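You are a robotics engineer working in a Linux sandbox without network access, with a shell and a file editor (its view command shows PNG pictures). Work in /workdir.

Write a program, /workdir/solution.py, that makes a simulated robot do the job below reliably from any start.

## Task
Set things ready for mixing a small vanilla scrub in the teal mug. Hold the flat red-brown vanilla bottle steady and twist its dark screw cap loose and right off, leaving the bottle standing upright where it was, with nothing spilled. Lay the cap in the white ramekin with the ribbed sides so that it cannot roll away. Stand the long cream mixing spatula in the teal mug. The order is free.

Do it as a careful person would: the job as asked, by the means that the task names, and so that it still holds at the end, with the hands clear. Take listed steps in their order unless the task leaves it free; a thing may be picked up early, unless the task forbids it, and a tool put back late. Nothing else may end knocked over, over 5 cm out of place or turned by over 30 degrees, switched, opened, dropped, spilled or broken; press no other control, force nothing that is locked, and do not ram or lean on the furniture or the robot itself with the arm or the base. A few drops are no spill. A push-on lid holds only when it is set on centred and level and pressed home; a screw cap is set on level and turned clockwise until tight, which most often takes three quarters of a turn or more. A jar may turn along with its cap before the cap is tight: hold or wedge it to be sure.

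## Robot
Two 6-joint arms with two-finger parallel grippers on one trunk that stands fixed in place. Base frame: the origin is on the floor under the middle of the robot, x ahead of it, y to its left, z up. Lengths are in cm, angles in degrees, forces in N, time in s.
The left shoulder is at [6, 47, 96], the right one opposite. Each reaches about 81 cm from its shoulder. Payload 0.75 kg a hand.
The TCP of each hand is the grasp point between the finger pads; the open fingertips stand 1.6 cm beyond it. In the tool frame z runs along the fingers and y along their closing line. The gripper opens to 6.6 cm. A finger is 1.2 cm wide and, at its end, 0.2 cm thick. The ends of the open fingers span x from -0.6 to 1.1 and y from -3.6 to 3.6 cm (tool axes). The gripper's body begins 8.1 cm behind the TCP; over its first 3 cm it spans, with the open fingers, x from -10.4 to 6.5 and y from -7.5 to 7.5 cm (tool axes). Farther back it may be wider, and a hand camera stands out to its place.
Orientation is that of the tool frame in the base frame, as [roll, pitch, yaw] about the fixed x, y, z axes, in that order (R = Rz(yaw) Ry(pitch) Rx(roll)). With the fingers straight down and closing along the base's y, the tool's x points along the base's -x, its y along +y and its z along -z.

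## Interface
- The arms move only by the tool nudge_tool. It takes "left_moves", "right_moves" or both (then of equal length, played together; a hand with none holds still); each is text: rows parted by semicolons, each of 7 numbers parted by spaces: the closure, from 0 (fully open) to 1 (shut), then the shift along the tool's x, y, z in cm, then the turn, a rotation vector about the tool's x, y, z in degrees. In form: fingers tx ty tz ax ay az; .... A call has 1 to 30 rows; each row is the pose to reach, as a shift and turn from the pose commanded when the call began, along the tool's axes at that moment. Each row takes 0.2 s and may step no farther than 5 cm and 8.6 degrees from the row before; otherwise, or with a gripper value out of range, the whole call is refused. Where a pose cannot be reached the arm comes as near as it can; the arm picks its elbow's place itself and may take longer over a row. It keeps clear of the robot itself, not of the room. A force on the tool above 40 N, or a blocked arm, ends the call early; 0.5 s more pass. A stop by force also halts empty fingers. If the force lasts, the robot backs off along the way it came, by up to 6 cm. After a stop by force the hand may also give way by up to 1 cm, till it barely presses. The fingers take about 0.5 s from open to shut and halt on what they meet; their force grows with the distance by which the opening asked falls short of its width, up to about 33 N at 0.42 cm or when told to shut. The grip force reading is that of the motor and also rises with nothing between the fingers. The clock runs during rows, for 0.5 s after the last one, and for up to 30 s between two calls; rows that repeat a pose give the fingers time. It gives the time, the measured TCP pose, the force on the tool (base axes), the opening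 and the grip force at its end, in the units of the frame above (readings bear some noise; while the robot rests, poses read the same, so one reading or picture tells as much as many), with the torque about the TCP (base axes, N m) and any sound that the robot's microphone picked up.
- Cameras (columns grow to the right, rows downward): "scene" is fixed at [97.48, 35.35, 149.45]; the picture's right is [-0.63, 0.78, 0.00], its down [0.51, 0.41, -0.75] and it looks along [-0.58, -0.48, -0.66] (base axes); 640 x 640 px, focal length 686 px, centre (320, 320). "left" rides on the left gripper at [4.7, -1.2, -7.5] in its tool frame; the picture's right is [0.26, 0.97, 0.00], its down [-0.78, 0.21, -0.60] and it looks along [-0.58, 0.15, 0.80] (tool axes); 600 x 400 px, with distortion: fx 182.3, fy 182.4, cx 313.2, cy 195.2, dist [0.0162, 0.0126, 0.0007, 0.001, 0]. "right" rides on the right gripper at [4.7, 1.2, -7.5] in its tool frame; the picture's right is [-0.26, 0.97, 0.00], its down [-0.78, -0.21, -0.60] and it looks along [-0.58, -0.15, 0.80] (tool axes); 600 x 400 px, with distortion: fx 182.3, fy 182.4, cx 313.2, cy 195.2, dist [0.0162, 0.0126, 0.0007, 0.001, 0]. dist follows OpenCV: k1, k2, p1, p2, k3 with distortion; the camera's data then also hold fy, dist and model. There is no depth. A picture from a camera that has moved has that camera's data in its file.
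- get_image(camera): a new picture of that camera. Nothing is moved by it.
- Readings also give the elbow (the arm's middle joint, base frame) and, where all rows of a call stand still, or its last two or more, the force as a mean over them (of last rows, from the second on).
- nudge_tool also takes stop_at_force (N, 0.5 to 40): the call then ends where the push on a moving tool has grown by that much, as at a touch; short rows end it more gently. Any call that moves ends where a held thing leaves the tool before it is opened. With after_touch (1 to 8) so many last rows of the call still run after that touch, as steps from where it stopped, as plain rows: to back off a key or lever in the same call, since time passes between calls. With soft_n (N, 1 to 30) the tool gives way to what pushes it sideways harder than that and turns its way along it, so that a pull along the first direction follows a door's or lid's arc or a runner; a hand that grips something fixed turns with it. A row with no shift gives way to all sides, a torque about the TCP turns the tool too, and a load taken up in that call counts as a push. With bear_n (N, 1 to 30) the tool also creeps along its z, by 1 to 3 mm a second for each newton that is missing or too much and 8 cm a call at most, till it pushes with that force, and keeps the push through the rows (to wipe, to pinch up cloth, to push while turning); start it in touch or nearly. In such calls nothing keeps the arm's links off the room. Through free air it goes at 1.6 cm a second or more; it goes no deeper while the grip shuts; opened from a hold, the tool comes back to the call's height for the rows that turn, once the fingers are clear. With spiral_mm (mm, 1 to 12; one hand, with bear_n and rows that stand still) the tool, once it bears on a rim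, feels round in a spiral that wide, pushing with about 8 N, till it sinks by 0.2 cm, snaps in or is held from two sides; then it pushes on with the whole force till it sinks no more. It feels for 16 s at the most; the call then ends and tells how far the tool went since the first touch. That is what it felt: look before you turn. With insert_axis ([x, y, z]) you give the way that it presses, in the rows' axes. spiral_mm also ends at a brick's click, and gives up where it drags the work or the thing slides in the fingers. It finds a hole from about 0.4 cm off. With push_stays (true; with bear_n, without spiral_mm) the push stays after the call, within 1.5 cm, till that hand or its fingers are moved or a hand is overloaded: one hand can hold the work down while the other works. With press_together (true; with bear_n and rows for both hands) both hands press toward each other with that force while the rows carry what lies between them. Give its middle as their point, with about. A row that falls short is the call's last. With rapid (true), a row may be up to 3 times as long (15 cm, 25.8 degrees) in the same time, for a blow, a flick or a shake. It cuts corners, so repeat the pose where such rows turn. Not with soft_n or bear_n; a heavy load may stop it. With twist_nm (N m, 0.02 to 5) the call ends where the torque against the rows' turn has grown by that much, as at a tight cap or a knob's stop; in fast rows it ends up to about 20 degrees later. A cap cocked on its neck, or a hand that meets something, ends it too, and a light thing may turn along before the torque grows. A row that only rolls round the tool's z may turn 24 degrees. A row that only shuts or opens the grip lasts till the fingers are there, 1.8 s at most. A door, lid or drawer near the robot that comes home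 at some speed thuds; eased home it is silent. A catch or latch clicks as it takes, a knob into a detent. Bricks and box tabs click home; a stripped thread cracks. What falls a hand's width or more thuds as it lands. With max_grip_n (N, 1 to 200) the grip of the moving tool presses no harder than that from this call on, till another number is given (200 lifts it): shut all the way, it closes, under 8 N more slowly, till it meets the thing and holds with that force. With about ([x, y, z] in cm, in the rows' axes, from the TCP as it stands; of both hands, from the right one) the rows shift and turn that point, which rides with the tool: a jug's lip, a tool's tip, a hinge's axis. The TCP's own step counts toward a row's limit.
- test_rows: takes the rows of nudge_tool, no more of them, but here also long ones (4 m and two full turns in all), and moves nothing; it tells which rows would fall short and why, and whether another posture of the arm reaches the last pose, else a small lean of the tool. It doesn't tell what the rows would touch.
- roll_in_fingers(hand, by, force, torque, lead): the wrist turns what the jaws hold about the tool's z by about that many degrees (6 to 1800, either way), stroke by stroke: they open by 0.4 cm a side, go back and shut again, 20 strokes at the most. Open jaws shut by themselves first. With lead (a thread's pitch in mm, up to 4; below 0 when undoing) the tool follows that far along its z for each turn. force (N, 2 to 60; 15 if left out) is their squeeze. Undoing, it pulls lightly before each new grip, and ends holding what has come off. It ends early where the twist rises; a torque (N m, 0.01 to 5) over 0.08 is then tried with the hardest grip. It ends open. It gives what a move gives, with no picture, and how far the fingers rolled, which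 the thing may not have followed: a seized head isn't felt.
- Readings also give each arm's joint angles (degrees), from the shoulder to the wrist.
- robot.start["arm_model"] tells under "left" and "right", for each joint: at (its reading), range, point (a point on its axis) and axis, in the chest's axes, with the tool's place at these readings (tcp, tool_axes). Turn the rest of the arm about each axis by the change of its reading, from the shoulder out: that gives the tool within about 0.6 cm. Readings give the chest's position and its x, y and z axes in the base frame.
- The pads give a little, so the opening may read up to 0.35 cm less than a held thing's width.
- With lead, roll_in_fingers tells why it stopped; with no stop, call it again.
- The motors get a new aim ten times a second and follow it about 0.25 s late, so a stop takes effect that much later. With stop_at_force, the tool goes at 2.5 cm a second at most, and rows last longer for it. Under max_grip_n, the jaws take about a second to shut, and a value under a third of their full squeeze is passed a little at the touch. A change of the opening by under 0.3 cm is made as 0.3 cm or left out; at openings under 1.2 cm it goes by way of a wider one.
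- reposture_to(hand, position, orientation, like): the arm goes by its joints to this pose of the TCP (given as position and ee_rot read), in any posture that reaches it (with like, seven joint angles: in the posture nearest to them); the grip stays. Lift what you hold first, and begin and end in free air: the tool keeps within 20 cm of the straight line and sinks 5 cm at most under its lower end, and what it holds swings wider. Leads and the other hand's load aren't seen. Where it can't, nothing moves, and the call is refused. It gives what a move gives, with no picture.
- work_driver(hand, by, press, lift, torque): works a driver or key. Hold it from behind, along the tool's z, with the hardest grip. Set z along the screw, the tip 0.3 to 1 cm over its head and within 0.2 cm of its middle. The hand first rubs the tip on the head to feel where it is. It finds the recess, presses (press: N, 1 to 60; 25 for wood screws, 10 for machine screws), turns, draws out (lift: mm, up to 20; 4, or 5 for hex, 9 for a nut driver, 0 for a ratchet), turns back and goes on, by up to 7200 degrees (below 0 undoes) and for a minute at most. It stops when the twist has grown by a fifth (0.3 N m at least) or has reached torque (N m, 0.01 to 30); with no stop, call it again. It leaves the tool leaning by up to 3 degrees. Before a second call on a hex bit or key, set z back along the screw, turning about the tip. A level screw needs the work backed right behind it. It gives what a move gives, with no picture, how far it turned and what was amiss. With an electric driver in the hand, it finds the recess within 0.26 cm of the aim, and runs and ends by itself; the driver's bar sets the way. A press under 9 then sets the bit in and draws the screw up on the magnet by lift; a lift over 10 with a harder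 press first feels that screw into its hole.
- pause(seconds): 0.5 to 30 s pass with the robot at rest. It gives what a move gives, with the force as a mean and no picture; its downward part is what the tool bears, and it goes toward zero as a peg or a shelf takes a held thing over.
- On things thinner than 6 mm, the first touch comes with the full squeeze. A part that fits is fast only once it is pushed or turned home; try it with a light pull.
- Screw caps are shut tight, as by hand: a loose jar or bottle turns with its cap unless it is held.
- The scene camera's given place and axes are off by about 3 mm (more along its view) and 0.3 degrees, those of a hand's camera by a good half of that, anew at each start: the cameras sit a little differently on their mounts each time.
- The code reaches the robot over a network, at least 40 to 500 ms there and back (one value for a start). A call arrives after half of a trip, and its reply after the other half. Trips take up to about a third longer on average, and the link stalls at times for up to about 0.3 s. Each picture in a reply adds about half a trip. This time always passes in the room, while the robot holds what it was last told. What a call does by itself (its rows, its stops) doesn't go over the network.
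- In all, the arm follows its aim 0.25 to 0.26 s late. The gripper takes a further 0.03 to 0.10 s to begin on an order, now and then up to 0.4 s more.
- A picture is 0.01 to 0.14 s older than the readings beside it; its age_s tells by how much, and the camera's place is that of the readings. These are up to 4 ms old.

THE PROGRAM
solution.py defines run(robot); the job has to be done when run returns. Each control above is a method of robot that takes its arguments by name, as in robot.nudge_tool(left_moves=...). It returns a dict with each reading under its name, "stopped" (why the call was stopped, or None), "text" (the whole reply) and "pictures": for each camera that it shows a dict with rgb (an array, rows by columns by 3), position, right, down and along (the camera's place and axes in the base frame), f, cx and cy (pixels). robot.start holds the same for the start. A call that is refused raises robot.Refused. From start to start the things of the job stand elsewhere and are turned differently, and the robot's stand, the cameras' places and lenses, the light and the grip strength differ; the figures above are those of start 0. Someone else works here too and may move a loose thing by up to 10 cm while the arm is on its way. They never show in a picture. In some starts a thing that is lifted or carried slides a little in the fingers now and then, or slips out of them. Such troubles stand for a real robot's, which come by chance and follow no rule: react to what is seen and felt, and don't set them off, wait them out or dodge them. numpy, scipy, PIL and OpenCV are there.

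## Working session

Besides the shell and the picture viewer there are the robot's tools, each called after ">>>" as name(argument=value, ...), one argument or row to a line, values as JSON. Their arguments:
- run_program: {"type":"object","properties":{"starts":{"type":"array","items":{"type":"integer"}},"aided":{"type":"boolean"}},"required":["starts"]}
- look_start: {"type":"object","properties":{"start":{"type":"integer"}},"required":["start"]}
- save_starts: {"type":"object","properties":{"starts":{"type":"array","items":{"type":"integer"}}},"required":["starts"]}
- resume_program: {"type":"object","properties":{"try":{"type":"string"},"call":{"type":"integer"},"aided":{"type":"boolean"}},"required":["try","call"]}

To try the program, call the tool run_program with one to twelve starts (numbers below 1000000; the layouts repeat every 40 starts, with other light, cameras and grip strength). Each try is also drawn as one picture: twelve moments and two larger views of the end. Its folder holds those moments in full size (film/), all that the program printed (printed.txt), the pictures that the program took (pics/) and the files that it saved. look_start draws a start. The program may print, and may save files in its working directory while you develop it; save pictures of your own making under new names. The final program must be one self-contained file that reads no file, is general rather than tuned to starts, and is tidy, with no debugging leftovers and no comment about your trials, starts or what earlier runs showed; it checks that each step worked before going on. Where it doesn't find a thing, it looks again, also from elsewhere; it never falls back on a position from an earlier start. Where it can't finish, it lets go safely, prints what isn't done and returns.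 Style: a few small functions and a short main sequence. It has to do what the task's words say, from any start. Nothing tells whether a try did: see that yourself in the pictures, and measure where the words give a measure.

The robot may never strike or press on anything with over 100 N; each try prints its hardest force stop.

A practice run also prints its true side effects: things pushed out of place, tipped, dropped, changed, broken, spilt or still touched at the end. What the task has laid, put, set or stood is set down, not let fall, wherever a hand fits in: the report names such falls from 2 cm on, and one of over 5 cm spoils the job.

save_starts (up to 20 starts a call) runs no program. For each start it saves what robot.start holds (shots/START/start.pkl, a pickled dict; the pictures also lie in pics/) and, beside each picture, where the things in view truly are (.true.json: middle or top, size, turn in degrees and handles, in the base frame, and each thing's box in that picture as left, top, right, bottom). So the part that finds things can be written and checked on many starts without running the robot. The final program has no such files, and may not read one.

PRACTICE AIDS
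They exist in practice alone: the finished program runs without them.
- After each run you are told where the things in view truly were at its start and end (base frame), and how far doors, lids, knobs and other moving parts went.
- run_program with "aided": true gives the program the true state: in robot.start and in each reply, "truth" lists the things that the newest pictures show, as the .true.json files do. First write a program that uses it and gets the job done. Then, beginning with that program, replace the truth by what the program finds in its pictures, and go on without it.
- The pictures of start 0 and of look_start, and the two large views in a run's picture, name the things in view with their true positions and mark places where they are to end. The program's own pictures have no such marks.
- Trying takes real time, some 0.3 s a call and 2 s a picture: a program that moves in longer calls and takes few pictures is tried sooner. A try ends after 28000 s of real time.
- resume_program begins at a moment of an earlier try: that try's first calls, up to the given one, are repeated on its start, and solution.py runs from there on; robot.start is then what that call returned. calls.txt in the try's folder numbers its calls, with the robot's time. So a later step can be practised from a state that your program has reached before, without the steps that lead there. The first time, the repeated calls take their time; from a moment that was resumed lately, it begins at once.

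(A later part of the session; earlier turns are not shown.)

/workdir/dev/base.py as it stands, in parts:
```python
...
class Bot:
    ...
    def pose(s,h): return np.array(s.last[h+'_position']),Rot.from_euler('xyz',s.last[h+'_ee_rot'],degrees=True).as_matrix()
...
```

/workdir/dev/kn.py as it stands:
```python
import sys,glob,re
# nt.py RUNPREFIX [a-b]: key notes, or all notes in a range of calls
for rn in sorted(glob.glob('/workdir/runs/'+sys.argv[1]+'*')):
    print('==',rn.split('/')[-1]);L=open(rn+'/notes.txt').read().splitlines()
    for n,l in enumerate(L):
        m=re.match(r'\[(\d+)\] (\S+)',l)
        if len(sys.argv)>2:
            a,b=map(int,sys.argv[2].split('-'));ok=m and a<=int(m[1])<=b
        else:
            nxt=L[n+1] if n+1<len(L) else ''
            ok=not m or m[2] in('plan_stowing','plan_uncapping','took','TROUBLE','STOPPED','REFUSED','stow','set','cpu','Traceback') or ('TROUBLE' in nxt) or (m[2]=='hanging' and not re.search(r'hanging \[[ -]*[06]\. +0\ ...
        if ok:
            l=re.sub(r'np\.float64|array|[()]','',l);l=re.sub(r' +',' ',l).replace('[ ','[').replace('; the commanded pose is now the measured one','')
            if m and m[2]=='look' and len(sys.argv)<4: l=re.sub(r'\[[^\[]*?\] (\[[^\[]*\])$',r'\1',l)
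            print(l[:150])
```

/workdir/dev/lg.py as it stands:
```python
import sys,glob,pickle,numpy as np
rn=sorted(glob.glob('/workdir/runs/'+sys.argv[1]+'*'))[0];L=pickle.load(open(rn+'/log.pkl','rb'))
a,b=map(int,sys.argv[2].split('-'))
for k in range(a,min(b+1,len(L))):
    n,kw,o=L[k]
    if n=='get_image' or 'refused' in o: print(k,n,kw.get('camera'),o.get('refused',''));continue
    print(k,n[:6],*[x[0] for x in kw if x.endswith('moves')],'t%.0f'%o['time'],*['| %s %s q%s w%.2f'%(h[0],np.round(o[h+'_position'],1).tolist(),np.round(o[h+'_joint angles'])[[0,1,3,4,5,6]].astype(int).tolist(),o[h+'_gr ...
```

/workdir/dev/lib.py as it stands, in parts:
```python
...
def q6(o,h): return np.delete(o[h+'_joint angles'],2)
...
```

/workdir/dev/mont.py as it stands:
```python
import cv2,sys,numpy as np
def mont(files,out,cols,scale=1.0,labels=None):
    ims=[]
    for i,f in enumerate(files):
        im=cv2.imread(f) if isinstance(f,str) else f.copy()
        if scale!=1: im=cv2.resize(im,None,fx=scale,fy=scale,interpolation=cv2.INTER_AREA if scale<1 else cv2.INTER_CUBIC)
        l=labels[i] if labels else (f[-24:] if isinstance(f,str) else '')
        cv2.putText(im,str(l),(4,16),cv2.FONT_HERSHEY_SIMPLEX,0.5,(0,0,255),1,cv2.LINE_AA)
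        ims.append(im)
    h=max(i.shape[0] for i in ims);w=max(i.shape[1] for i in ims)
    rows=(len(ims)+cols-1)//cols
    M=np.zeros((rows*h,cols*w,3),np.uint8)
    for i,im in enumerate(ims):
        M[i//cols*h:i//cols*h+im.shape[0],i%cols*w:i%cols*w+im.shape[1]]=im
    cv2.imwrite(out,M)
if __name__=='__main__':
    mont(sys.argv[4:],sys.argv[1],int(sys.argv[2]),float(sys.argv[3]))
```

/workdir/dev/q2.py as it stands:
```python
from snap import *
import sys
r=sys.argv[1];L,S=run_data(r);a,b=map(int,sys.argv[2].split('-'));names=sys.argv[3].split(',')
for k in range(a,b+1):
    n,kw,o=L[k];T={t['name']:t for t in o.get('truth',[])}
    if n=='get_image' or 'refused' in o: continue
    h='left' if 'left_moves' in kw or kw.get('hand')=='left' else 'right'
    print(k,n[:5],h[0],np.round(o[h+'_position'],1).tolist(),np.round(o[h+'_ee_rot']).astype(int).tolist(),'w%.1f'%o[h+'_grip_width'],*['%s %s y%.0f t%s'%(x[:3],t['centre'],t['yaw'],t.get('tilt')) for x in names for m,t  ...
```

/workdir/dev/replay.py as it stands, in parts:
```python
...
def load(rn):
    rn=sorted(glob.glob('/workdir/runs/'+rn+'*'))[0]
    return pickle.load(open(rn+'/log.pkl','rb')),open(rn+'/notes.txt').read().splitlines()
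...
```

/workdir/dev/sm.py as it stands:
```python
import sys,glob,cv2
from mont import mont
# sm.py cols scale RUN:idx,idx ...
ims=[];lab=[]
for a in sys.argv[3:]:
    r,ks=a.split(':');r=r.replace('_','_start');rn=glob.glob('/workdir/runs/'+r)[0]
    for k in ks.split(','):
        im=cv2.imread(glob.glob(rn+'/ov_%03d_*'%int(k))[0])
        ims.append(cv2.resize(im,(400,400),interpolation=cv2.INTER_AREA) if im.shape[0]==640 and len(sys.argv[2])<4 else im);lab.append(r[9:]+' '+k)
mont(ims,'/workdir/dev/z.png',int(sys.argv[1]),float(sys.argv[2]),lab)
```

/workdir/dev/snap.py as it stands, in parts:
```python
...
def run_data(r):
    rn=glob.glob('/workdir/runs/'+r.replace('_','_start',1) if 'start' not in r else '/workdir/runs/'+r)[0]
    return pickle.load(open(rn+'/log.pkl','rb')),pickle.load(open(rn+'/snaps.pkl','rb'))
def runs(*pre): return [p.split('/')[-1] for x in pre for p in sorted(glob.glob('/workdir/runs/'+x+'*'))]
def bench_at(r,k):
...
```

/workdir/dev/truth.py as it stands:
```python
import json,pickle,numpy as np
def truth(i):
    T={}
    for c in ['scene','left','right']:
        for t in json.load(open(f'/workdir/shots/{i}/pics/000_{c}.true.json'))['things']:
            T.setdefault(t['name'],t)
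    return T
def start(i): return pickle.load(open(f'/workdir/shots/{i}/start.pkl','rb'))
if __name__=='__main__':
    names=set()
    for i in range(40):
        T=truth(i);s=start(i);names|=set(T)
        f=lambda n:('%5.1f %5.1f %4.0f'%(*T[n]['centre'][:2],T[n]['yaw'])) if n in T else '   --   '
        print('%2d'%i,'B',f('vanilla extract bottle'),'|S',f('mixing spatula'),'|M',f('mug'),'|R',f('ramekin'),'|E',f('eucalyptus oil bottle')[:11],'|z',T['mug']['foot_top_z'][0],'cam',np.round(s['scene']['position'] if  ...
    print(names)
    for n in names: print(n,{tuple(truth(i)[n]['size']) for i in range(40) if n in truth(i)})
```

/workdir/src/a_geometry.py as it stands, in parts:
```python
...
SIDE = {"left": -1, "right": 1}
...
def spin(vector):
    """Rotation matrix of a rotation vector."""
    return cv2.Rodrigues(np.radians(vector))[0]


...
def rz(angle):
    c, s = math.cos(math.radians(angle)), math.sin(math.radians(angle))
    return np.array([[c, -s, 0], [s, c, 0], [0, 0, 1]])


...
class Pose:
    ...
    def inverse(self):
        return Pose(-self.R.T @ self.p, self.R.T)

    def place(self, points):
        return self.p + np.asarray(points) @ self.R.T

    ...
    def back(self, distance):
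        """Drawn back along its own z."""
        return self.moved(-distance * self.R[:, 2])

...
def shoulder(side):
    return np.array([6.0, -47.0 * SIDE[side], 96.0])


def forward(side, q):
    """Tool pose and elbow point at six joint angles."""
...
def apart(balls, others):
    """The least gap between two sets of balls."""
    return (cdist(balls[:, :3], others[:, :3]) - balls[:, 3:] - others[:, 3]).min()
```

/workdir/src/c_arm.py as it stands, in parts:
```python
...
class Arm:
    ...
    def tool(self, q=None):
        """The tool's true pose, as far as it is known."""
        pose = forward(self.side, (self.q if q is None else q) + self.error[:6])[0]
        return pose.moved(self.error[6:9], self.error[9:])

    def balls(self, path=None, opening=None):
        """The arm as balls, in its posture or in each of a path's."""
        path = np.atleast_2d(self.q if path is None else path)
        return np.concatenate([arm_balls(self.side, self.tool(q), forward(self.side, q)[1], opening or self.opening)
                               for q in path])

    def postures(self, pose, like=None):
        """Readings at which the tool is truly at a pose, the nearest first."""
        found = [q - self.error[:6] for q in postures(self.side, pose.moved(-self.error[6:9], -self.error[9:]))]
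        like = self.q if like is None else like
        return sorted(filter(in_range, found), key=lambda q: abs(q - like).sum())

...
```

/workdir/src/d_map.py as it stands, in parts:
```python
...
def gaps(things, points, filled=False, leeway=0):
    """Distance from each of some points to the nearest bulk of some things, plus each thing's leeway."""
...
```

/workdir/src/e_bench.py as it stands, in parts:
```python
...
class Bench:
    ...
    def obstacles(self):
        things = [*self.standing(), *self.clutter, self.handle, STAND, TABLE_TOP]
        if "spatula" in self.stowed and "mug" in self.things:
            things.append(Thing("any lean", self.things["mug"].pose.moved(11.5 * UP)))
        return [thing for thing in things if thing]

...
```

>>> run_program(
  starts=[43,62,75,49,64,76],
  aided=true,
)

```text
start 43: the program ran to its end; ended at 449 s after 253 calls; force stops 0; side effects: none; picture: runs/024_start43/film.png
truly, at the start (base frame, cm): vanilla extract bottle middle [44.1, 9.8, 81.1], turned -178.0 degrees; vanilla cap middle [44.1, 9.8, 85.8], turned -178.0 degrees; table ramekin top [31.5, 15.6, 76.8], turned 128.0 degrees; mixing spatula middle [58.3, 17.2, 76.2], turned 131.0 degrees; mug middle [61.8, -6.6, 80.7], turned -2.0 degrees; lid middle [48.8, 31.1, 83.4], turned -25.0 degrees; eucalyptus oil bottle middle [48.8, 31.1, 80.0], turned -25.0 degrees; ramekin middle [31.5, 15.6, 78.3], turned 128.0 degrees; gift jar lid middle [57.6, 38.5, 81.1], turned -5.0 degrees; gift jar lid middle [60.5, 25.1, 81.1], turned -45.0 degrees; small gift jar middle [57.6, 38.5, 78.8], turned -5.0 degrees; small gift jar middle [60.5, 25.1, 78.8], turned -45.0 degrees; lid middle [71.8, 20.2, 83.4], turned -60.0 degrees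; dial middle [67.2, 49.5, 80.8], turned to 0.0 degrees (shut 0.0, open 355.0); tea tree oil bottle middle [71.8, 20.2, 80.0], turned -60.0 degrees; white sugar tub lid middle [76.4, 37.5, 83.2], turned -51.0 degrees
truly, at the end (base frame, cm): vanilla extract bottle middle [44.2, 9.6, 81.1], turned -179.0 degrees; vanilla cap middle [32.0, 16.3, 77.5], turned 117.0 degrees; table ramekin top [31.4, 15.8, 76.8], turned 126.0 degrees; mixing spatula middle [61.6, -7.8, 83.9], turned 141.0 degrees; mug middle [61.8, -6.6, 80.7], turned -2.0 degrees; lid middle [48.8, 31.1, 83.4], turned -25.0 degrees; eucalyptus oil bottle middle [48.8, 31.1, 80.0], turned -25.0 degrees; ramekin middle [31.4, 15.8, 78.3], turned 126.0 degrees; gift jar lid middle [57.6, 38.5, 81.1], turned -5.0 degrees; gift jar lid middle [60.5, 25.1, 81.1], turned -45.0 degrees; small gift jar middle [57.6, 38.5, 78.8], turned -5.0 degrees; small gift jar middle [60.5, 25.1, 78.8], turned -45.0 degrees
truly, parts that move: dial turns from 0 (shut) to 355 (open) degrees: 0 at the start, 0 to 0 on the way, 0 at the end
Trouble: the spatula is no longer where it was
Trouble: the left arm has no clear way
Done.

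start 62: the program ran to its end; ended at 503 s after 351 calls; force stops 1, the hardest at 40 N; side effects: none; picture: runs/024_start62/film.png
truly, at the start (base frame, cm): vanilla extract bottle middle [62.3, 5.0, 81.1], turned -110.0 degrees; vanilla cap middle [62.3, 5.0, 85.8], turned -110.0 degrees; table ramekin top [39.7, -0.8, 76.8], turned 64.0 degrees; mixing spatula middle [49.9, 12.0, 76.2], turned 131.0 degrees; mug middle [67.0, -6.7, 80.7], turned 111.0 degrees; ramekin middle [39.7, -0.8, 78.3], turned 64.0 degrees; lid middle [55.9, 17.0, 83.4], turned -25.0 degrees; eucalyptus oil bottle middle [55.9, 17.0, 80.0], turned -25.0 degrees; gift jar lid middle [64.7, 24.4, 81.1], turned -5.0 degrees; gift jar lid middle [67.5, 11.0, 81.1], turned -45.0 degrees; small gift jar middle [64.7, 24.4, 78.8], turned -5.0 degrees; small gift jar middle [67.5, 11.0, 78.8], turned -45.0 degrees
truly, at the end (base frame, cm): vanilla extract bottle middle [62.3, 5.4, 81.1], turned -111.0 degrees; vanilla cap middle [39.6, -1.6, 77.5], turned -84.0 degrees; table ramekin top [39.6, -0.7, 76.8], turned 63.0 degrees; mixing spatula middle [65.7, -8.9, 83.8], turned 21.0 degrees; mug middle [67.0, -6.7, 80.7], turned 111.0 degrees; lid middle [55.9, 17.0, 83.4], turned -25.0 degrees; eucalyptus oil bottle middle [55.9, 17.0, 80.0], turned -25.0 degrees; gift jar lid middle [64.7, 24.4, 81.1], turned -5.0 degrees; ramekin middle [39.6, -0.7, 78.3], turned 63.0 degrees; small gift jar middle [64.7, 24.4, 78.8], turned -5.0 degrees
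truly, parts that move: dial turns from 0 (shut) to 355 (open) degrees: 0 at the start, 0 to 0 on the way, 0 at the end
Trouble: the spatula is no longer where it was
Trouble: the left arm was stopped: stopped in row 8 (left hand): the held thing left the tool; the commanded pose is now the measured one
Done.

start 75: the program ran to its end; ended at 355 s after 230 calls; force stops 0; side effects: none; picture: runs/024_start75/film.png
truly, at the start (base frame, cm): vanilla extract bottle middle [58.6, 3.0, 81.1], turned 101.0 degrees; vanilla cap middle [58.6, 3.0, 85.8], turned 101.0 degrees; table ramekin top [35.8, 15.1, 76.8], turned -163.0 degrees; mixing spatula middle [50.8, 8.9, 76.2], turned 64.0 degrees; mug middle [52.5, -17.6, 80.7], turned -43.0 degrees; ramekin middle [35.8, 15.1, 78.3], turned -163.0 degrees; lid middle [48.8, 24.0, 83.4], turned -25.0 degrees; eucalyptus oil bottle middle [48.8, 24.0, 80.0], turned -25.0 degrees; gift jar lid middle [60.5, 18.0, 81.1], turned -45.0 degrees; small gift jar middle [60.5, 18.0, 78.8], turned -45.0 degrees; gift jar lid middle [57.6, 31.5, 81.1], turned -5.0 degrees; small gift jar middle [57.6, 31.5, 78.8], turned -5.0 degrees; lid middle [71.8, 13.1, 83.4], turned -60.0 degrees
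truly, at the end (base frame, cm): vanilla extract bottle middle [59.2, 2.5, 81.1], turned 100.0 degrees; vanilla cap middle [35.9, 15.2, 77.5], turned 112.0 degrees; table ramekin top [35.3, 14.2, 76.8], turned -163.0 degrees; mixing spatula middle [53.2, -16.4, 83.9], turned 176.0 degrees; mug middle [52.5, -17.6, 80.7], turned -43.0 degrees; lid middle [48.8, 24.0, 83.4], turned -25.0 degrees; eucalyptus oil bottle middle [48.8, 24.0, 80.0], turned -25.0 degrees; ramekin middle [35.3, 14.2, 78.3], turned -163.0 degrees; gift jar lid middle [57.6, 31.5, 81.1], turned -5.0 degrees; small gift jar middle [57.6, 31.5, 78.8], turned -5.0 degrees; gift jar lid middle [60.5, 18.0, 81.1], turned -45.0 degrees; small gift jar middle [60.5, 18.0, 78.8], turned -45.0 degrees
truly, parts that move: dial turns from 0 (shut) to 355 (open) degrees: 0 at the start, 0 to 0 on the way, 0 at the end
Done.

start 49: the program ran to its end; ended at 494 s after 283 calls; force stops 0; side effects: none; picture: runs/024_start49/film.png
truly, at the start (base frame, cm): vanilla extract bottle middle [57.1, 7.0, 81.1], turned -9.0 degrees; vanilla cap middle [57.1, 7.0, 85.8], turned -9.0 degrees; table ramekin top [42.8, 1.5, 76.8], turned 105.0 degrees; mixing spatula middle [52.1, 16.8, 76.2], turned 45.0 degrees; mug middle [52.5, -16.7, 80.7], turned 180.0 degrees; lid middle [48.8, 24.0, 83.4], turned -25.0 degrees; eucalyptus oil bottle middle [48.8, 24.0, 80.0], turned -25.0 degrees; ramekin middle [42.8, 1.5, 78.3], turned 105.0 degrees; gift jar lid middle [60.5, 18.0, 81.1], turned -45.0 degrees; gift jar lid middle [57.6, 31.5, 81.1], turned -5.0 degrees; small gift jar middle [60.5, 18.0, 78.8], turned -45.0 degrees; small gift jar middle [57.6, 31.5, 78.8], turned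 -5.0 degrees
truly, at the end (base frame, cm): vanilla extract bottle middle [57.2, 7.0, 81.1], turned -9.0 degrees; vanilla cap middle [42.9, 0.9, 77.5], turned -54.0 degrees; table ramekin top [42.8, 1.5, 76.8], turned 105.0 degrees; mixing spatula middle [53.3, -14.9, 83.9], turned -64.0 degrees; mug middle [52.5, -16.7, 80.7], turned 180.0 degrees; lid middle [48.8, 24.0, 83.4], turned -25.0 degrees; eucalyptus oil bottle middle [48.8, 24.0, 80.0], turned -25.0 degrees; gift jar lid middle [57.6, 31.5, 81.1], turned -5.0 degrees; small gift jar middle [57.6, 31.5, 78.8], turned -5.0 degrees; gift jar lid middle [60.5, 18.0, 81.1], turned -45.0 degrees; small gift jar middle [60.5, 18.0, 78.8], turned -45.0 degrees; ramekin middle [42.8, 1.5, 78.3], turned 105.0 degrees; dial middle [67.2, 42.4, 80.8], turned to 0.0 degrees (shut 0.0, open 355.0)
truly, parts that move: dial turns from 0 (shut) to 355 (open) degrees: 0 at the start, 0 to 0 on the way, 0 at the end
Trouble: something is in the way of the right hand
Done.

start 64: the program ran to its end; ended at 300 s after 199 calls; force stops 0; side effects: none; picture: runs/024_start64/film.png
truly, at the start (base frame, cm): vanilla extract bottle middle [46.1, -1.8, 81.1], turned -73.0 degrees; vanilla cap middle [46.1, -1.8, 85.8], turned -73.0 degrees; table ramekin top [39.2, 16.7, 76.8], turned 134.0 degrees; mixing spatula middle [52.1, 16.8, 76.2], turned 45.0 degrees; mug middle [57.3, -9.6, 80.7], turned 133.0 degrees; ramekin middle [39.2, 16.7, 78.3], turned 134.0 degrees; lid middle [48.8, 24.0, 83.4], turned -25.0 degrees; eucalyptus oil bottle middle [48.8, 24.0, 80.0], turned -25.0 degrees; gift jar lid middle [60.5, 18.0, 81.1], turned -45.0 degrees
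truly, at the end (base frame, cm): vanilla extract bottle middle [46.4, -1.9, 81.1], turned -72.0 degrees; vanilla cap middle [39.7, 16.0, 77.5], turned 45.0 degrees; table ramekin top [39.2, 16.7, 76.8], turned 134.0 degrees; mixing spatula middle [57.6, -9.1, 83.9], turned -57.0 degrees; mug middle [57.3, -9.6, 80.7], turned 133.0 degrees; lid middle [48.8, 24.0, 83.4], turned -25.0 degrees; eucalyptus oil bottle middle [48.8, 24.0, 80.0], turned -25.0 degrees; ramekin middle [39.2, 16.7, 78.3], turned 134.0 degrees; gift jar lid middle [57.6, 31.5, 81.1], turned -5.0 degrees; gift jar lid middle [60.5, 18.0, 81.1], turned -45.0 degrees; small gift jar middle [60.5, 18.0, 78.8], turned -45.0 degrees
truly, parts that move: dial turns from 0 (shut) to 355 (open) degrees: 0 at the start, 0 to 0 on the way, 0 at the end
Done.

start 76: the program ran to its end; ended at 675 s after 250 calls; force stops 7, the hardest at 48 N; side effects: vanilla/cap is still touched; picture: runs/024_start76/film.png
truly, at the start (base frame, cm): vanilla extract bottle middle [43.7, 2.9, 81.1], turned -84.0 degrees; vanilla cap middle [43.7, 2.9, 85.8], turned -84.0 degrees; table ramekin top [31.4, 20.0, 76.8], turned 91.0 degrees; mixing spatula middle [44.0, 17.5, 76.2], turned -69.0 degrees; mug middle [33.1, -7.3, 80.7], turned -149.0 degrees; ramekin middle [31.4, 20.0, 78.3], turned 91.0 degrees; lid middle [51.5, 17.5, 83.4], turned -70.0 degrees; lid middle [60.0, -6.5, 83.4], turned -105.0 degrees; gift jar lid middle [55.5, 5.0, 81.1], turned -90.0 degrees; tea tree oil bottle middle [60.0, -6.5, 80.0], turned -105.0 degrees; lid middle [63.5, -13.5, 83.4], turned -80.0 degrees; eucalyptus oil bottle middle [51.5, 17.5, 80.0], turned -70.0 degrees; small gift jar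 middle [55.5, 5.0, 78.8], turned -90.0 degrees; lavender oil bottle middle [63.5, -13.5, 80.0], turned -80.0 degrees; metal screw band middle [58.5, -30.1, 76.8], turned -60.0 degrees; gift jar lid middle [63.0, 16.5, 81.1], turned -50.0 degrees
truly, at the end (base frame, cm): vanilla extract bottle middle [44.2, 2.8, 81.1], turned -83.0 degrees; vanilla cap middle [33.1, -30.0, 106.2], turned -123.0 degrees; table ramekin top [31.4, 20.0, 76.8], turned 91.0 degrees; mixing spatula middle [44.0, 17.5, 76.2], turned -69.0 degrees; mug middle [33.1, -7.3, 80.7], turned -149.0 degrees; ramekin middle [31.4, 20.0, 78.3], turned 91.0 degrees; lid middle [51.5, 17.5, 83.4], turned -70.0 degrees; eucalyptus oil bottle middle [51.5, 17.5, 80.0], turned -70.0 degrees; metal screw band middle [58.5, -30.1, 76.8], turned -60.0 degrees; flat metal lid middle [58.5, -30.2, 76.1], turned -76.0 degrees; honey bottle middle [61.6, -40.9, 78.8], turned -66.0 degrees; lid middle [63.5, -13.5, 83.4], turned -80.0 degrees; gift jar lid middle [63.0, 16.5, 81.1], turned -50.0 degrees; gift jar lid middle [55.5, 5.0, 81.1], turned -90.0 degrees; lid middle [60.0, -6.5, 83.4], turned -105.0 degrees; quilted glass jar middle [61.1, -49.9, 81.1], turned -90.0 degrees
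truly, parts that move: honey flip lid turns from 0 (shut) to 165 (open) degrees: 0 at the start, 0 to 0 on the way, 0 at the end; dial turns from 0 (shut) to 355 (open) degrees: 0 at the start, 0 to 0 on the way, 0 at the end
Trouble: the right arm was stopped: stopped in row 4 (right hand): the force on the tool passed its limit at 40 N (the readings are from after the stop); the commanded pose is now the measured one
Trouble: the right arm was stopped: stopped in row 3 (right hand): the force on the tool passed its limit at 48 N (the readings are from after the stop); the commanded pose is now the measured one
Trouble: the right arm was stopped: stopped in row 4 (right hand): the force on the tool passed its limit at 46 N (the readings are from after the stop); the commanded pose is now the measured one
Trouble: the right arm was stopped: stopped in row 4 (right hand): the force on the tool passed its limit at 42 N (the readings are from after the stop); the commanded pose is now the measured one
Trouble: the right arm was stopped: stopped in row 4 (right hand): the force on the tool passed its limit at 45 N (the readings are from after the stop); the commanded pose is now the measured one
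Trouble: the right arm was stopped: stopped in row 4 (right hand): the force on the tool passed its limit at 41 N (the readings are from after the stop); the commanded pose is now the measured one
Not done: the spatula is not in the mug; the cap is not in the ramekin
```

```bash
cd /workdir/dev; python kn.py 024_start76 | cut -c1-125 | grep -v STOPPED; for s in 43 62 49; do python kn.py 024_start$s | grep -B2 TROUBLE | cut -c1-150; done
```

```text
== 024_start76
[29] plan_uncapping 76.4 'left', 2.5, 52.0, [-2., -1., -0.], True
[43] took capped 2.48 [0.16 0.04 0.11 -0.12 -0.2 0.5 ] ext [44.1, 2.9, 81.1] -83.0 cap [44.1, 2.9, 85.8] -83.0 pat [44.0, 17.
[48] set [0.09 -0.19 0.06 -0.51 -0.07 0.26] 2.48 ext [41.9, 1.8, 81.1] -88.0 cap [41.9, 1.8, 85.8] -88.0 pat [44.0, 17.5, 76.
[113] set [0.22 -0.12 0.06 -0.12 -0.52 0.16] 2.48 ext [44.1, 2.8, 81.1] -83.0 cap [32.9, -30.3, 106.7] -125.0 pat [44.0, 17.5
[120] put_in inf 84.8 [32. -31. 76.]
[125] TROUBLE the right arm was stopped: stopped in row 4 right hand: the force on the tool passed its limit at 40 N the read
[143] put_in inf 85.6 [32. -31. 76.]
[148] TROUBLE the right arm was stopped: stopped in row 3 right hand: the force on the tool passed its limit at 48 N the read
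[166] put_in inf 85.8 [32. -31. 76.]
[171] TROUBLE the right arm was stopped: stopped in row 4 right hand: the force on the tool passed its limit at 46 N the read
[189] put_in inf 85.7 [32. -31. 76.]
[194] TROUBLE the right arm was stopped: stopped in row 4 right hand: the force on the tool passed its limit at 42 N the read
[212] put_in inf 85.5 [32. -31. 76.]
[217] TROUBLE the right arm was stopped: stopped in row 4 right hand: the force on the tool passed its limit at 45 N the read
[235] put_in inf 85.8 [32. -31. 76.]
[240] TROUBLE the right arm was stopped: stopped in row 4 right hand: the force on the tool passed its limit at 41 N the read
[250] cpu 271
[143] plan_stowing 10.5 spatula 'left', -4.0, 0.0, None, None
[150] missing? left spatula 35 0.06
[150] TROUBLE the spatula is no longer where it was
--
[213] stow [0.05 0.04 0.09 0.03 -0.03 0.13] ext [44.2, 9.6, 81.1] -179.0 cap [32.0, 16.3, 77.5] 117.0 pat [61.7, -8.2, 85.9] 141.0
[218] look left [-0.35 1.3 -0.93 -0.28 3.45 -2.45 1.95 -0.68 0.92 -0.47 0.22 -0.2 ] None
[219] TROUBLE the left arm has no clear way
[195] plan_stowing 9.5 spatula 'right', -6.0, 40.0, None, None
[202] missing? right spatula 64 0.00
[202] TROUBLE the spatula is no longer where it was
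--
[246] took spatula 1.09 [0.07 -0.28 -0.42 -0.58 -0.18 0.34] ext [62.3, 5.4, 81.1] -111.0 cap [39.6, -1.6, 77.5] -84.0 pat [52.6, 9.0, 76.3] 96.0
[247] STOPPED nudge_tool stopped in row 8 left hand: the held thing left the tool
[247] TROUBLE the left arm was stopped: stopped in row 8 left hand: the held thing left the tool
[55] plan_uncapping 20.8 'right', 2.5, 60.0, [0., 0., 0.], True
[67] unsettled right [0.2 0.36 0.9 0.89 -0.57 0.07] [0.15 2.88 -0.52 0.57 0.34 -0.69]
[67] TROUBLE something is in the way of the right hand
```

```bash
cd /workdir/dev; python lg.py 024_start76 120-127 right | cut -c1-120; python sm.py 3 1.00 024_76:$(ls ../runs/024_start76/ov_1[23]*scene* | head -1 | sed 's/.*ov_//; s/_.*//') 024_49:$(ls ../runs/024_start49/ov_06* | sed 's/.*ov_//; s/_.*//' | tr '\n' ',' | sed 's/,$//') 024_43:218,219; python q2.py 024_49 60-70 'extract bottle,ramekin'
```

```text
120 repost t228 | r [32.5, -30.5, 107.4] q[32, -10, 98, 0, 90, 0] w2.23 
121 nudge_ r t263 | r [33.0, -31.2, 80.9] q[17, 12, 134, 38, 35, -105] w2.23 
122 repost t264 | r [33.0, -31.2, 80.8] q[17, 12, 134, 38, 35, -105] w2.23 
123 nudge_ r t266 | r [32.5, -31.3, 78.6] q[17, 16, 135, 42, 32, -110] w2.23 
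124 nudge_ r t268 | r [32.8, -31.2, 78.0] q[17, 17, 135, 43, 31, -111] w2.23 
125 nudge_ r t270 | r [32.8, -31.2, 78.1] q[17, 17, 135, 45, 31, -114] w2.23 stopped in row 4 (right hand): the force on
126 nudge_ l t271 | r [32.8, -31.2, 78.1] q[17, 17, 135, 46, 31, -114] w2.23 
127 nudge_ r t272 | r [32.8, -31.2, 78.1] q[17, 17, 135, 46, 31, -114] w2.23 Traceback (most recent call last):
  File "/workdir/dev/q2.py", line 8, in <module>
    print(k,n[:5],h[0],np.round(o[h+'_position'],1).tolist(),np.round(o[h+'_ee_rot']).astype(int).tolist(),'w%.1f'%o[h+'_grip_width'],*['%s %s y%.0f t%s'%(x[:3],t['centre'],t['yaw'],t.get('tilt')) for x in names for m,t in T.items() if m.endswith(x)])
                                                                                                                                                                 ~^^^^^^^^^^
KeyError: 'centre'
```

View /workdir/dev/z.png

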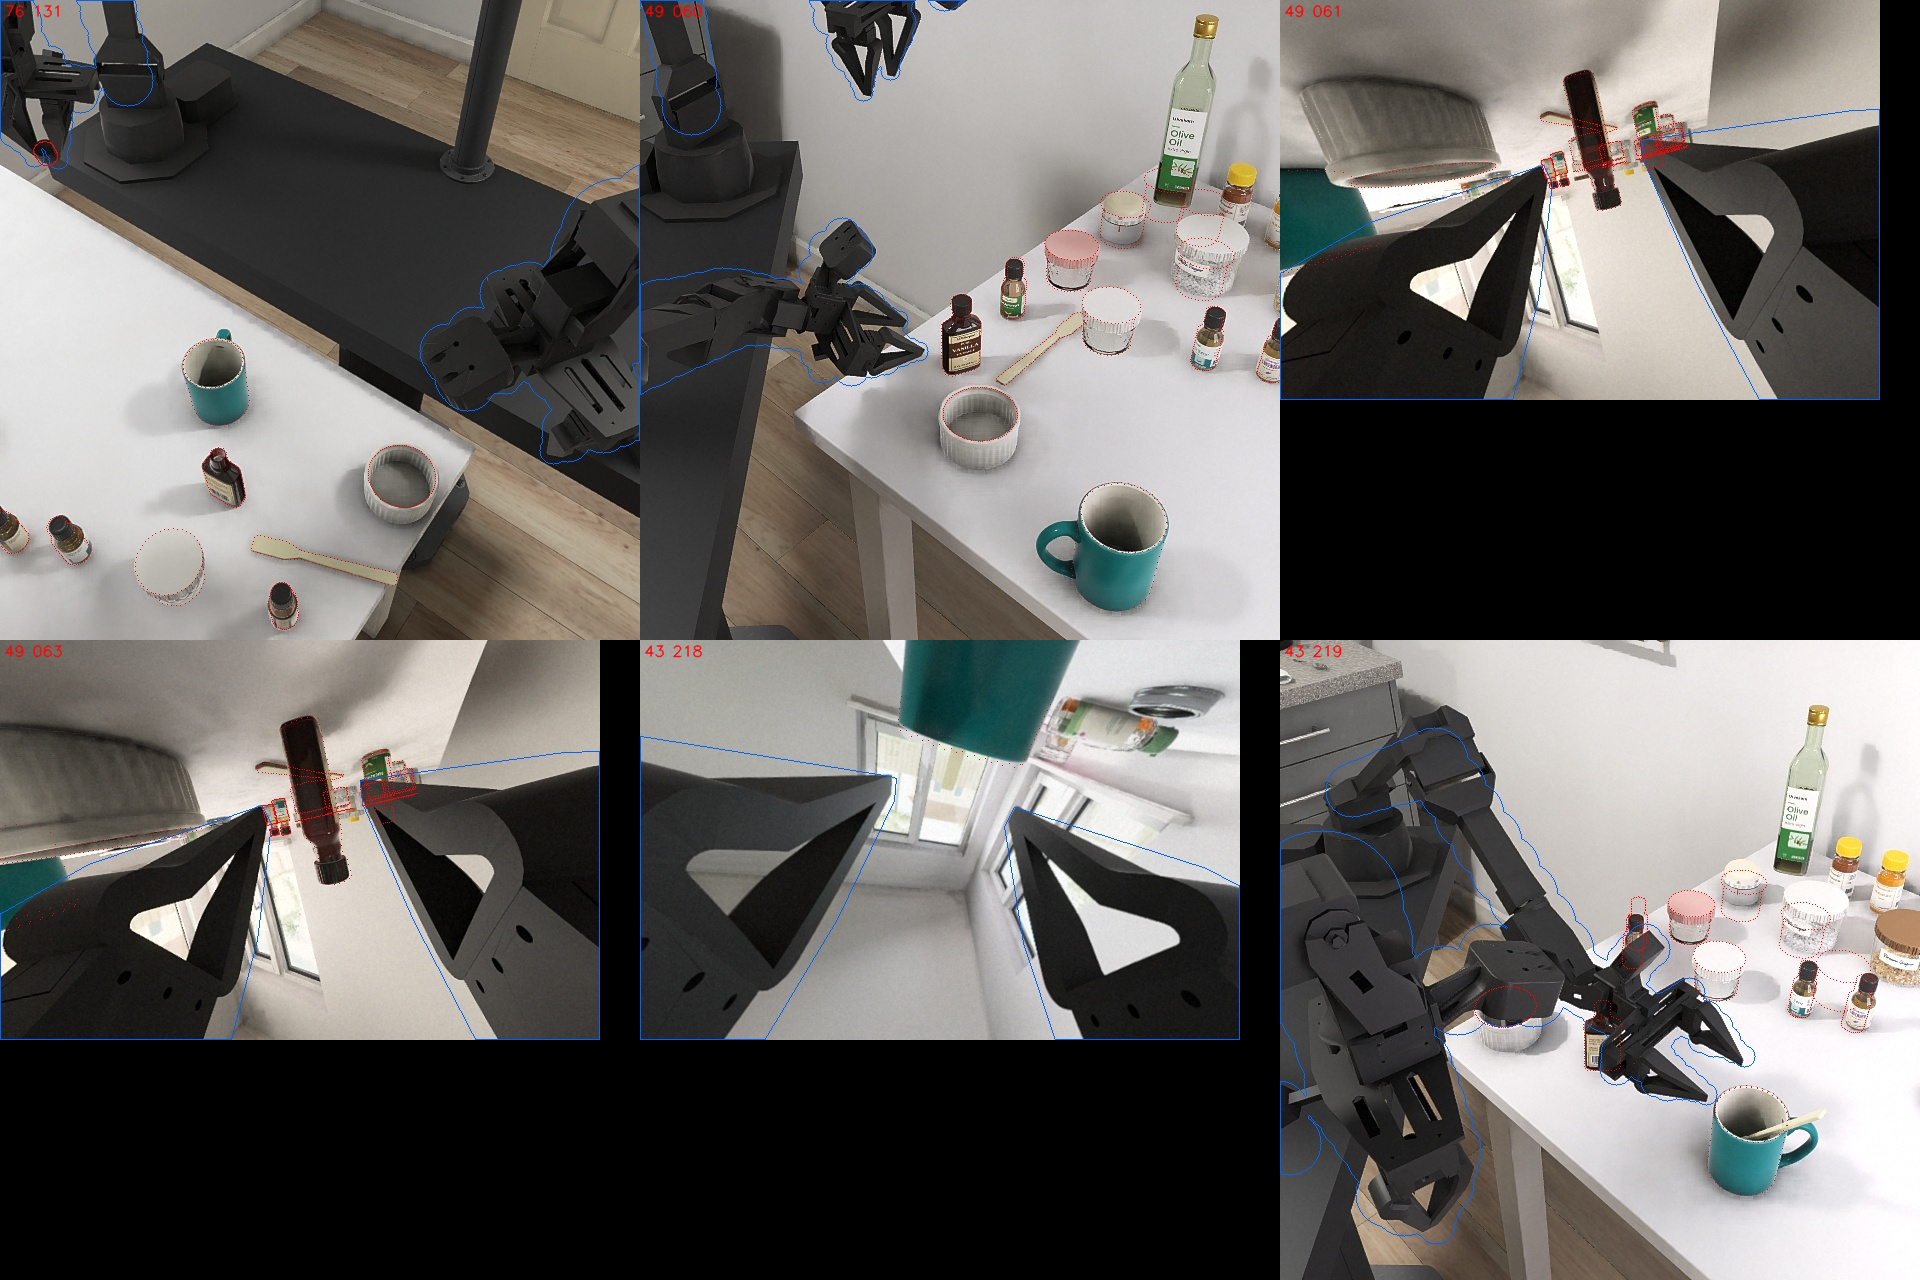

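```bash
cd /workdir/dev; sed -i "s/t\['centre'\],t\['yaw'\]/t.get('centre'),t['yaw']/" q2.py; python q2.py 024_49 62-69 'extract bottle,ramekin' | cut -c1-200; cat > g1.py <<'E'
from snap import *
r,k,side=sys.argv[1],int(sys.argv[2]),sys.argv[3]
b,_=bench_at(r,k);L,S=run_data(r);a=b.arms[side];o=next(o for n,_,o in L[k::-1] if 'left_position' in o)
for x in b.arms.values(): x.q,x.opening=q6(o,x.side),o[x.side+'_grip_width']
B=a.balls();print(o[side+'_contact_force'],o[side+'_ft_torque'],a.q)
for t in b.obstacles():
    g=gaps([t],B[:,:3])-B[:,3];j=g.argmin()
    if g[j]<2.5: print(t.shape,t.pose.p,'gap %.2f'%g[j],j,a.tool().inverse().place(B[j,:3]),B[j])
print('partner',apart(B,a.partner.balls()))
E
python g1.py 024_49 67 right; python g1.py 024_76 124 right
```

```text
62 nudge r [37.1, 12.4, 81.7] [174, 58, -166] w5.5 ext [41.5, 14.0, 81.1] y20 t0 ram None y105 tNone ram [42.8, 1.5, 78.3] y105 t0
64 nudge r [40.0, 13.6, 79.8] [173, 58, -166] w5.5 ext [41.5, 14.0, 81.1] y20 t0 ram None y105 tNone ram [42.8, 1.5, 78.3] y105 t0
65 nudge r [40.1, 13.6, 80.1] [173, 58, -166] w5.5 ext [41.5, 14.0, 81.1] y20 t0 ram None y105 tNone ram [42.8, 1.5, 78.3] y105 t0
66 nudge r [40.0, 13.7, 80.1] [173, 59, -166] w5.5 ext [41.5, 14.0, 81.1] y20 t0 ram None y105 tNone ram [42.8, 1.5, 78.3] y105 t0
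67 nudge r [39.8, 13.1, 79.1] [175, 58, -165] w5.5 ext [41.5, 14.0, 81.1] y20 t0 ram None y105 tNone ram [42.8, 1.5, 78.3] y105 t0
68 nudge l [32.6, 30.4, 107.2] [-180, 1, 148] w6.6 ext [41.5, 14.0, 81.1] y20 t0 ram None y105 tNone ram [42.8, 1.5, 78.3] y105 t0
69 nudge r [39.8, 13.1, 79.0] [174, 57, -165] w5.5 ext [41.5, 14.0, 81.1] y20 t0 ram None y105 tNone ram [42.8, 1.5, 78.3] y105 t0
[7.0, 21.3, -7.8] [-0.22, -0.16, -0.3] [ 71.5  66.3  49.1 -68.8  44.   97.7]
capped [41.09 14.03 76.  ] gap 0.82 10 [ 0.    3.15 -0.3 ] [38.34 16.11 79.2   0.9 ]
table [ 0.  0. 36.] gap 1.61 46 [ 5.4  1.3 -8.3] [29.93 11.05 78.71  1.1 ]
partner 18.127923538896454
[-8.0, -7.3, 10.6] [0.06, 0.38, 0.14] [  17.3   16.7  134.7   43.3   31.2 -111.4]
table [ 0.  0. 36.] gap 0.12 0 [ 0.   -1.42  1.  ] [ 33.48 -30.55  76.72   0.6 ]
partner 53.17246402760427
```

```bash
cd /workdir/dev; cat > lag1.py <<'E'
from snap import *
R=[]
for r in runs('022','023','024'):
    L,S=run_data(r);cmd={};q={h:q6(L[0][2],h) for h in SIDE};loaded=None
    for k,(n,kw,o) in enumerate(L):
        if k in S:
            for h in SIDE: cmd[h]=S[k]['arms'][h]['command']
        if n=='get_image' or 'refused' in o or n=='start': continue
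        h='left' if 'left_moves' in kw or kw.get('hand')=='left' else 'right'
        if n=='nudge_tool' and h in cmd and cmd[h] is not None and not o['stopped']:
            rows=[np.array(x.split(),float) for x in kw[h+'_moves'].split(';')];base=forward(h,cmd[h])[0];C=[cmd[h]]
            for row in rows:
                P=postures(h,base@Pose(row[1:4],spin(row[4:])))
                if not P: C=None;break
                C.append(min(P,key=lambda x:abs(x-C[-1]).sum()))
            cmd[h]=C and C[-1]
            if C and len(C)>2:
                qn=q6(o,h);R.append(dict(r=r,k=k,h=h,q=qn,dq=qn-q[h],C=np.array(C),lag=qn-C[-1],z=o[h+'_position'][2],w=o[h+'_grip_width'],closure=rows[0][0]))
        elif o.get('stopped'): cmd[h]=None
        q={h:q6(o,h) for h in SIDE}
pickle.dump(R,open('/tmp/lag.pkl','wb'));print(len(R))
E
python lag1.py; cat > lag2.py <<'E'
from lib import *
import matplotlib;matplotlib.use('Agg');import matplotlib.pyplot as plt
R=[x for x in pickle.load(open('/tmp/lag.pkl','rb')) if x['z']>79 and not(x['closure']==1 and x['w']>2 and x['z']<88)]
fig,ax=plt.subplots(2,3,figsize=(15,8))
for j in range(6):
    X=[]
    for x in R:
        d=np.diff(x['C'][:,j]);
        if abs(x['dq'][j])<.5 or not(np.all(d*np.sign(x['dq'][j])>-.02)): continue
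        tool,el=forward(x['h'],x['q']);sh=shoulder(x['h']);rad=rz(SIDE[x['h']]*x['q'][0])[:,0];wr=tool.back(12).p
        f={1:(wr-sh)@rad*.6+(el-sh)@rad*.4,2:(wr-el)@rad}.get(j,(wr-sh)@rad)
        X.append((f,x['lag'][j],np.sign(x['dq'][j]),x['h']=='left'))
    X=np.array(X);a=ax.flat[j];a.scatter(X[:,0],X[:,1],c=np.where(X[:,2]>0,'r','b'),s=5);a.set_title('joint %d'%j);a.set_ylim(np.percentile(X[:,1],[.5,99.5])+[-.3,.3]);a.grid()
plt.tight_layout();plt.savefig('z.png',dpi=80)
E
python lag2.py
```

```text
1909Traceback (most recent call last):
  File "/workdir/dev/lag2.py", line 2, in <module>
    import matplotlib;matplotlib.use('Agg');import matplotlib.pyplot as plt
    ^^^^^^^^^^^^^^^^^
ModuleNotFoundError: No module named 'matplotlib'
```

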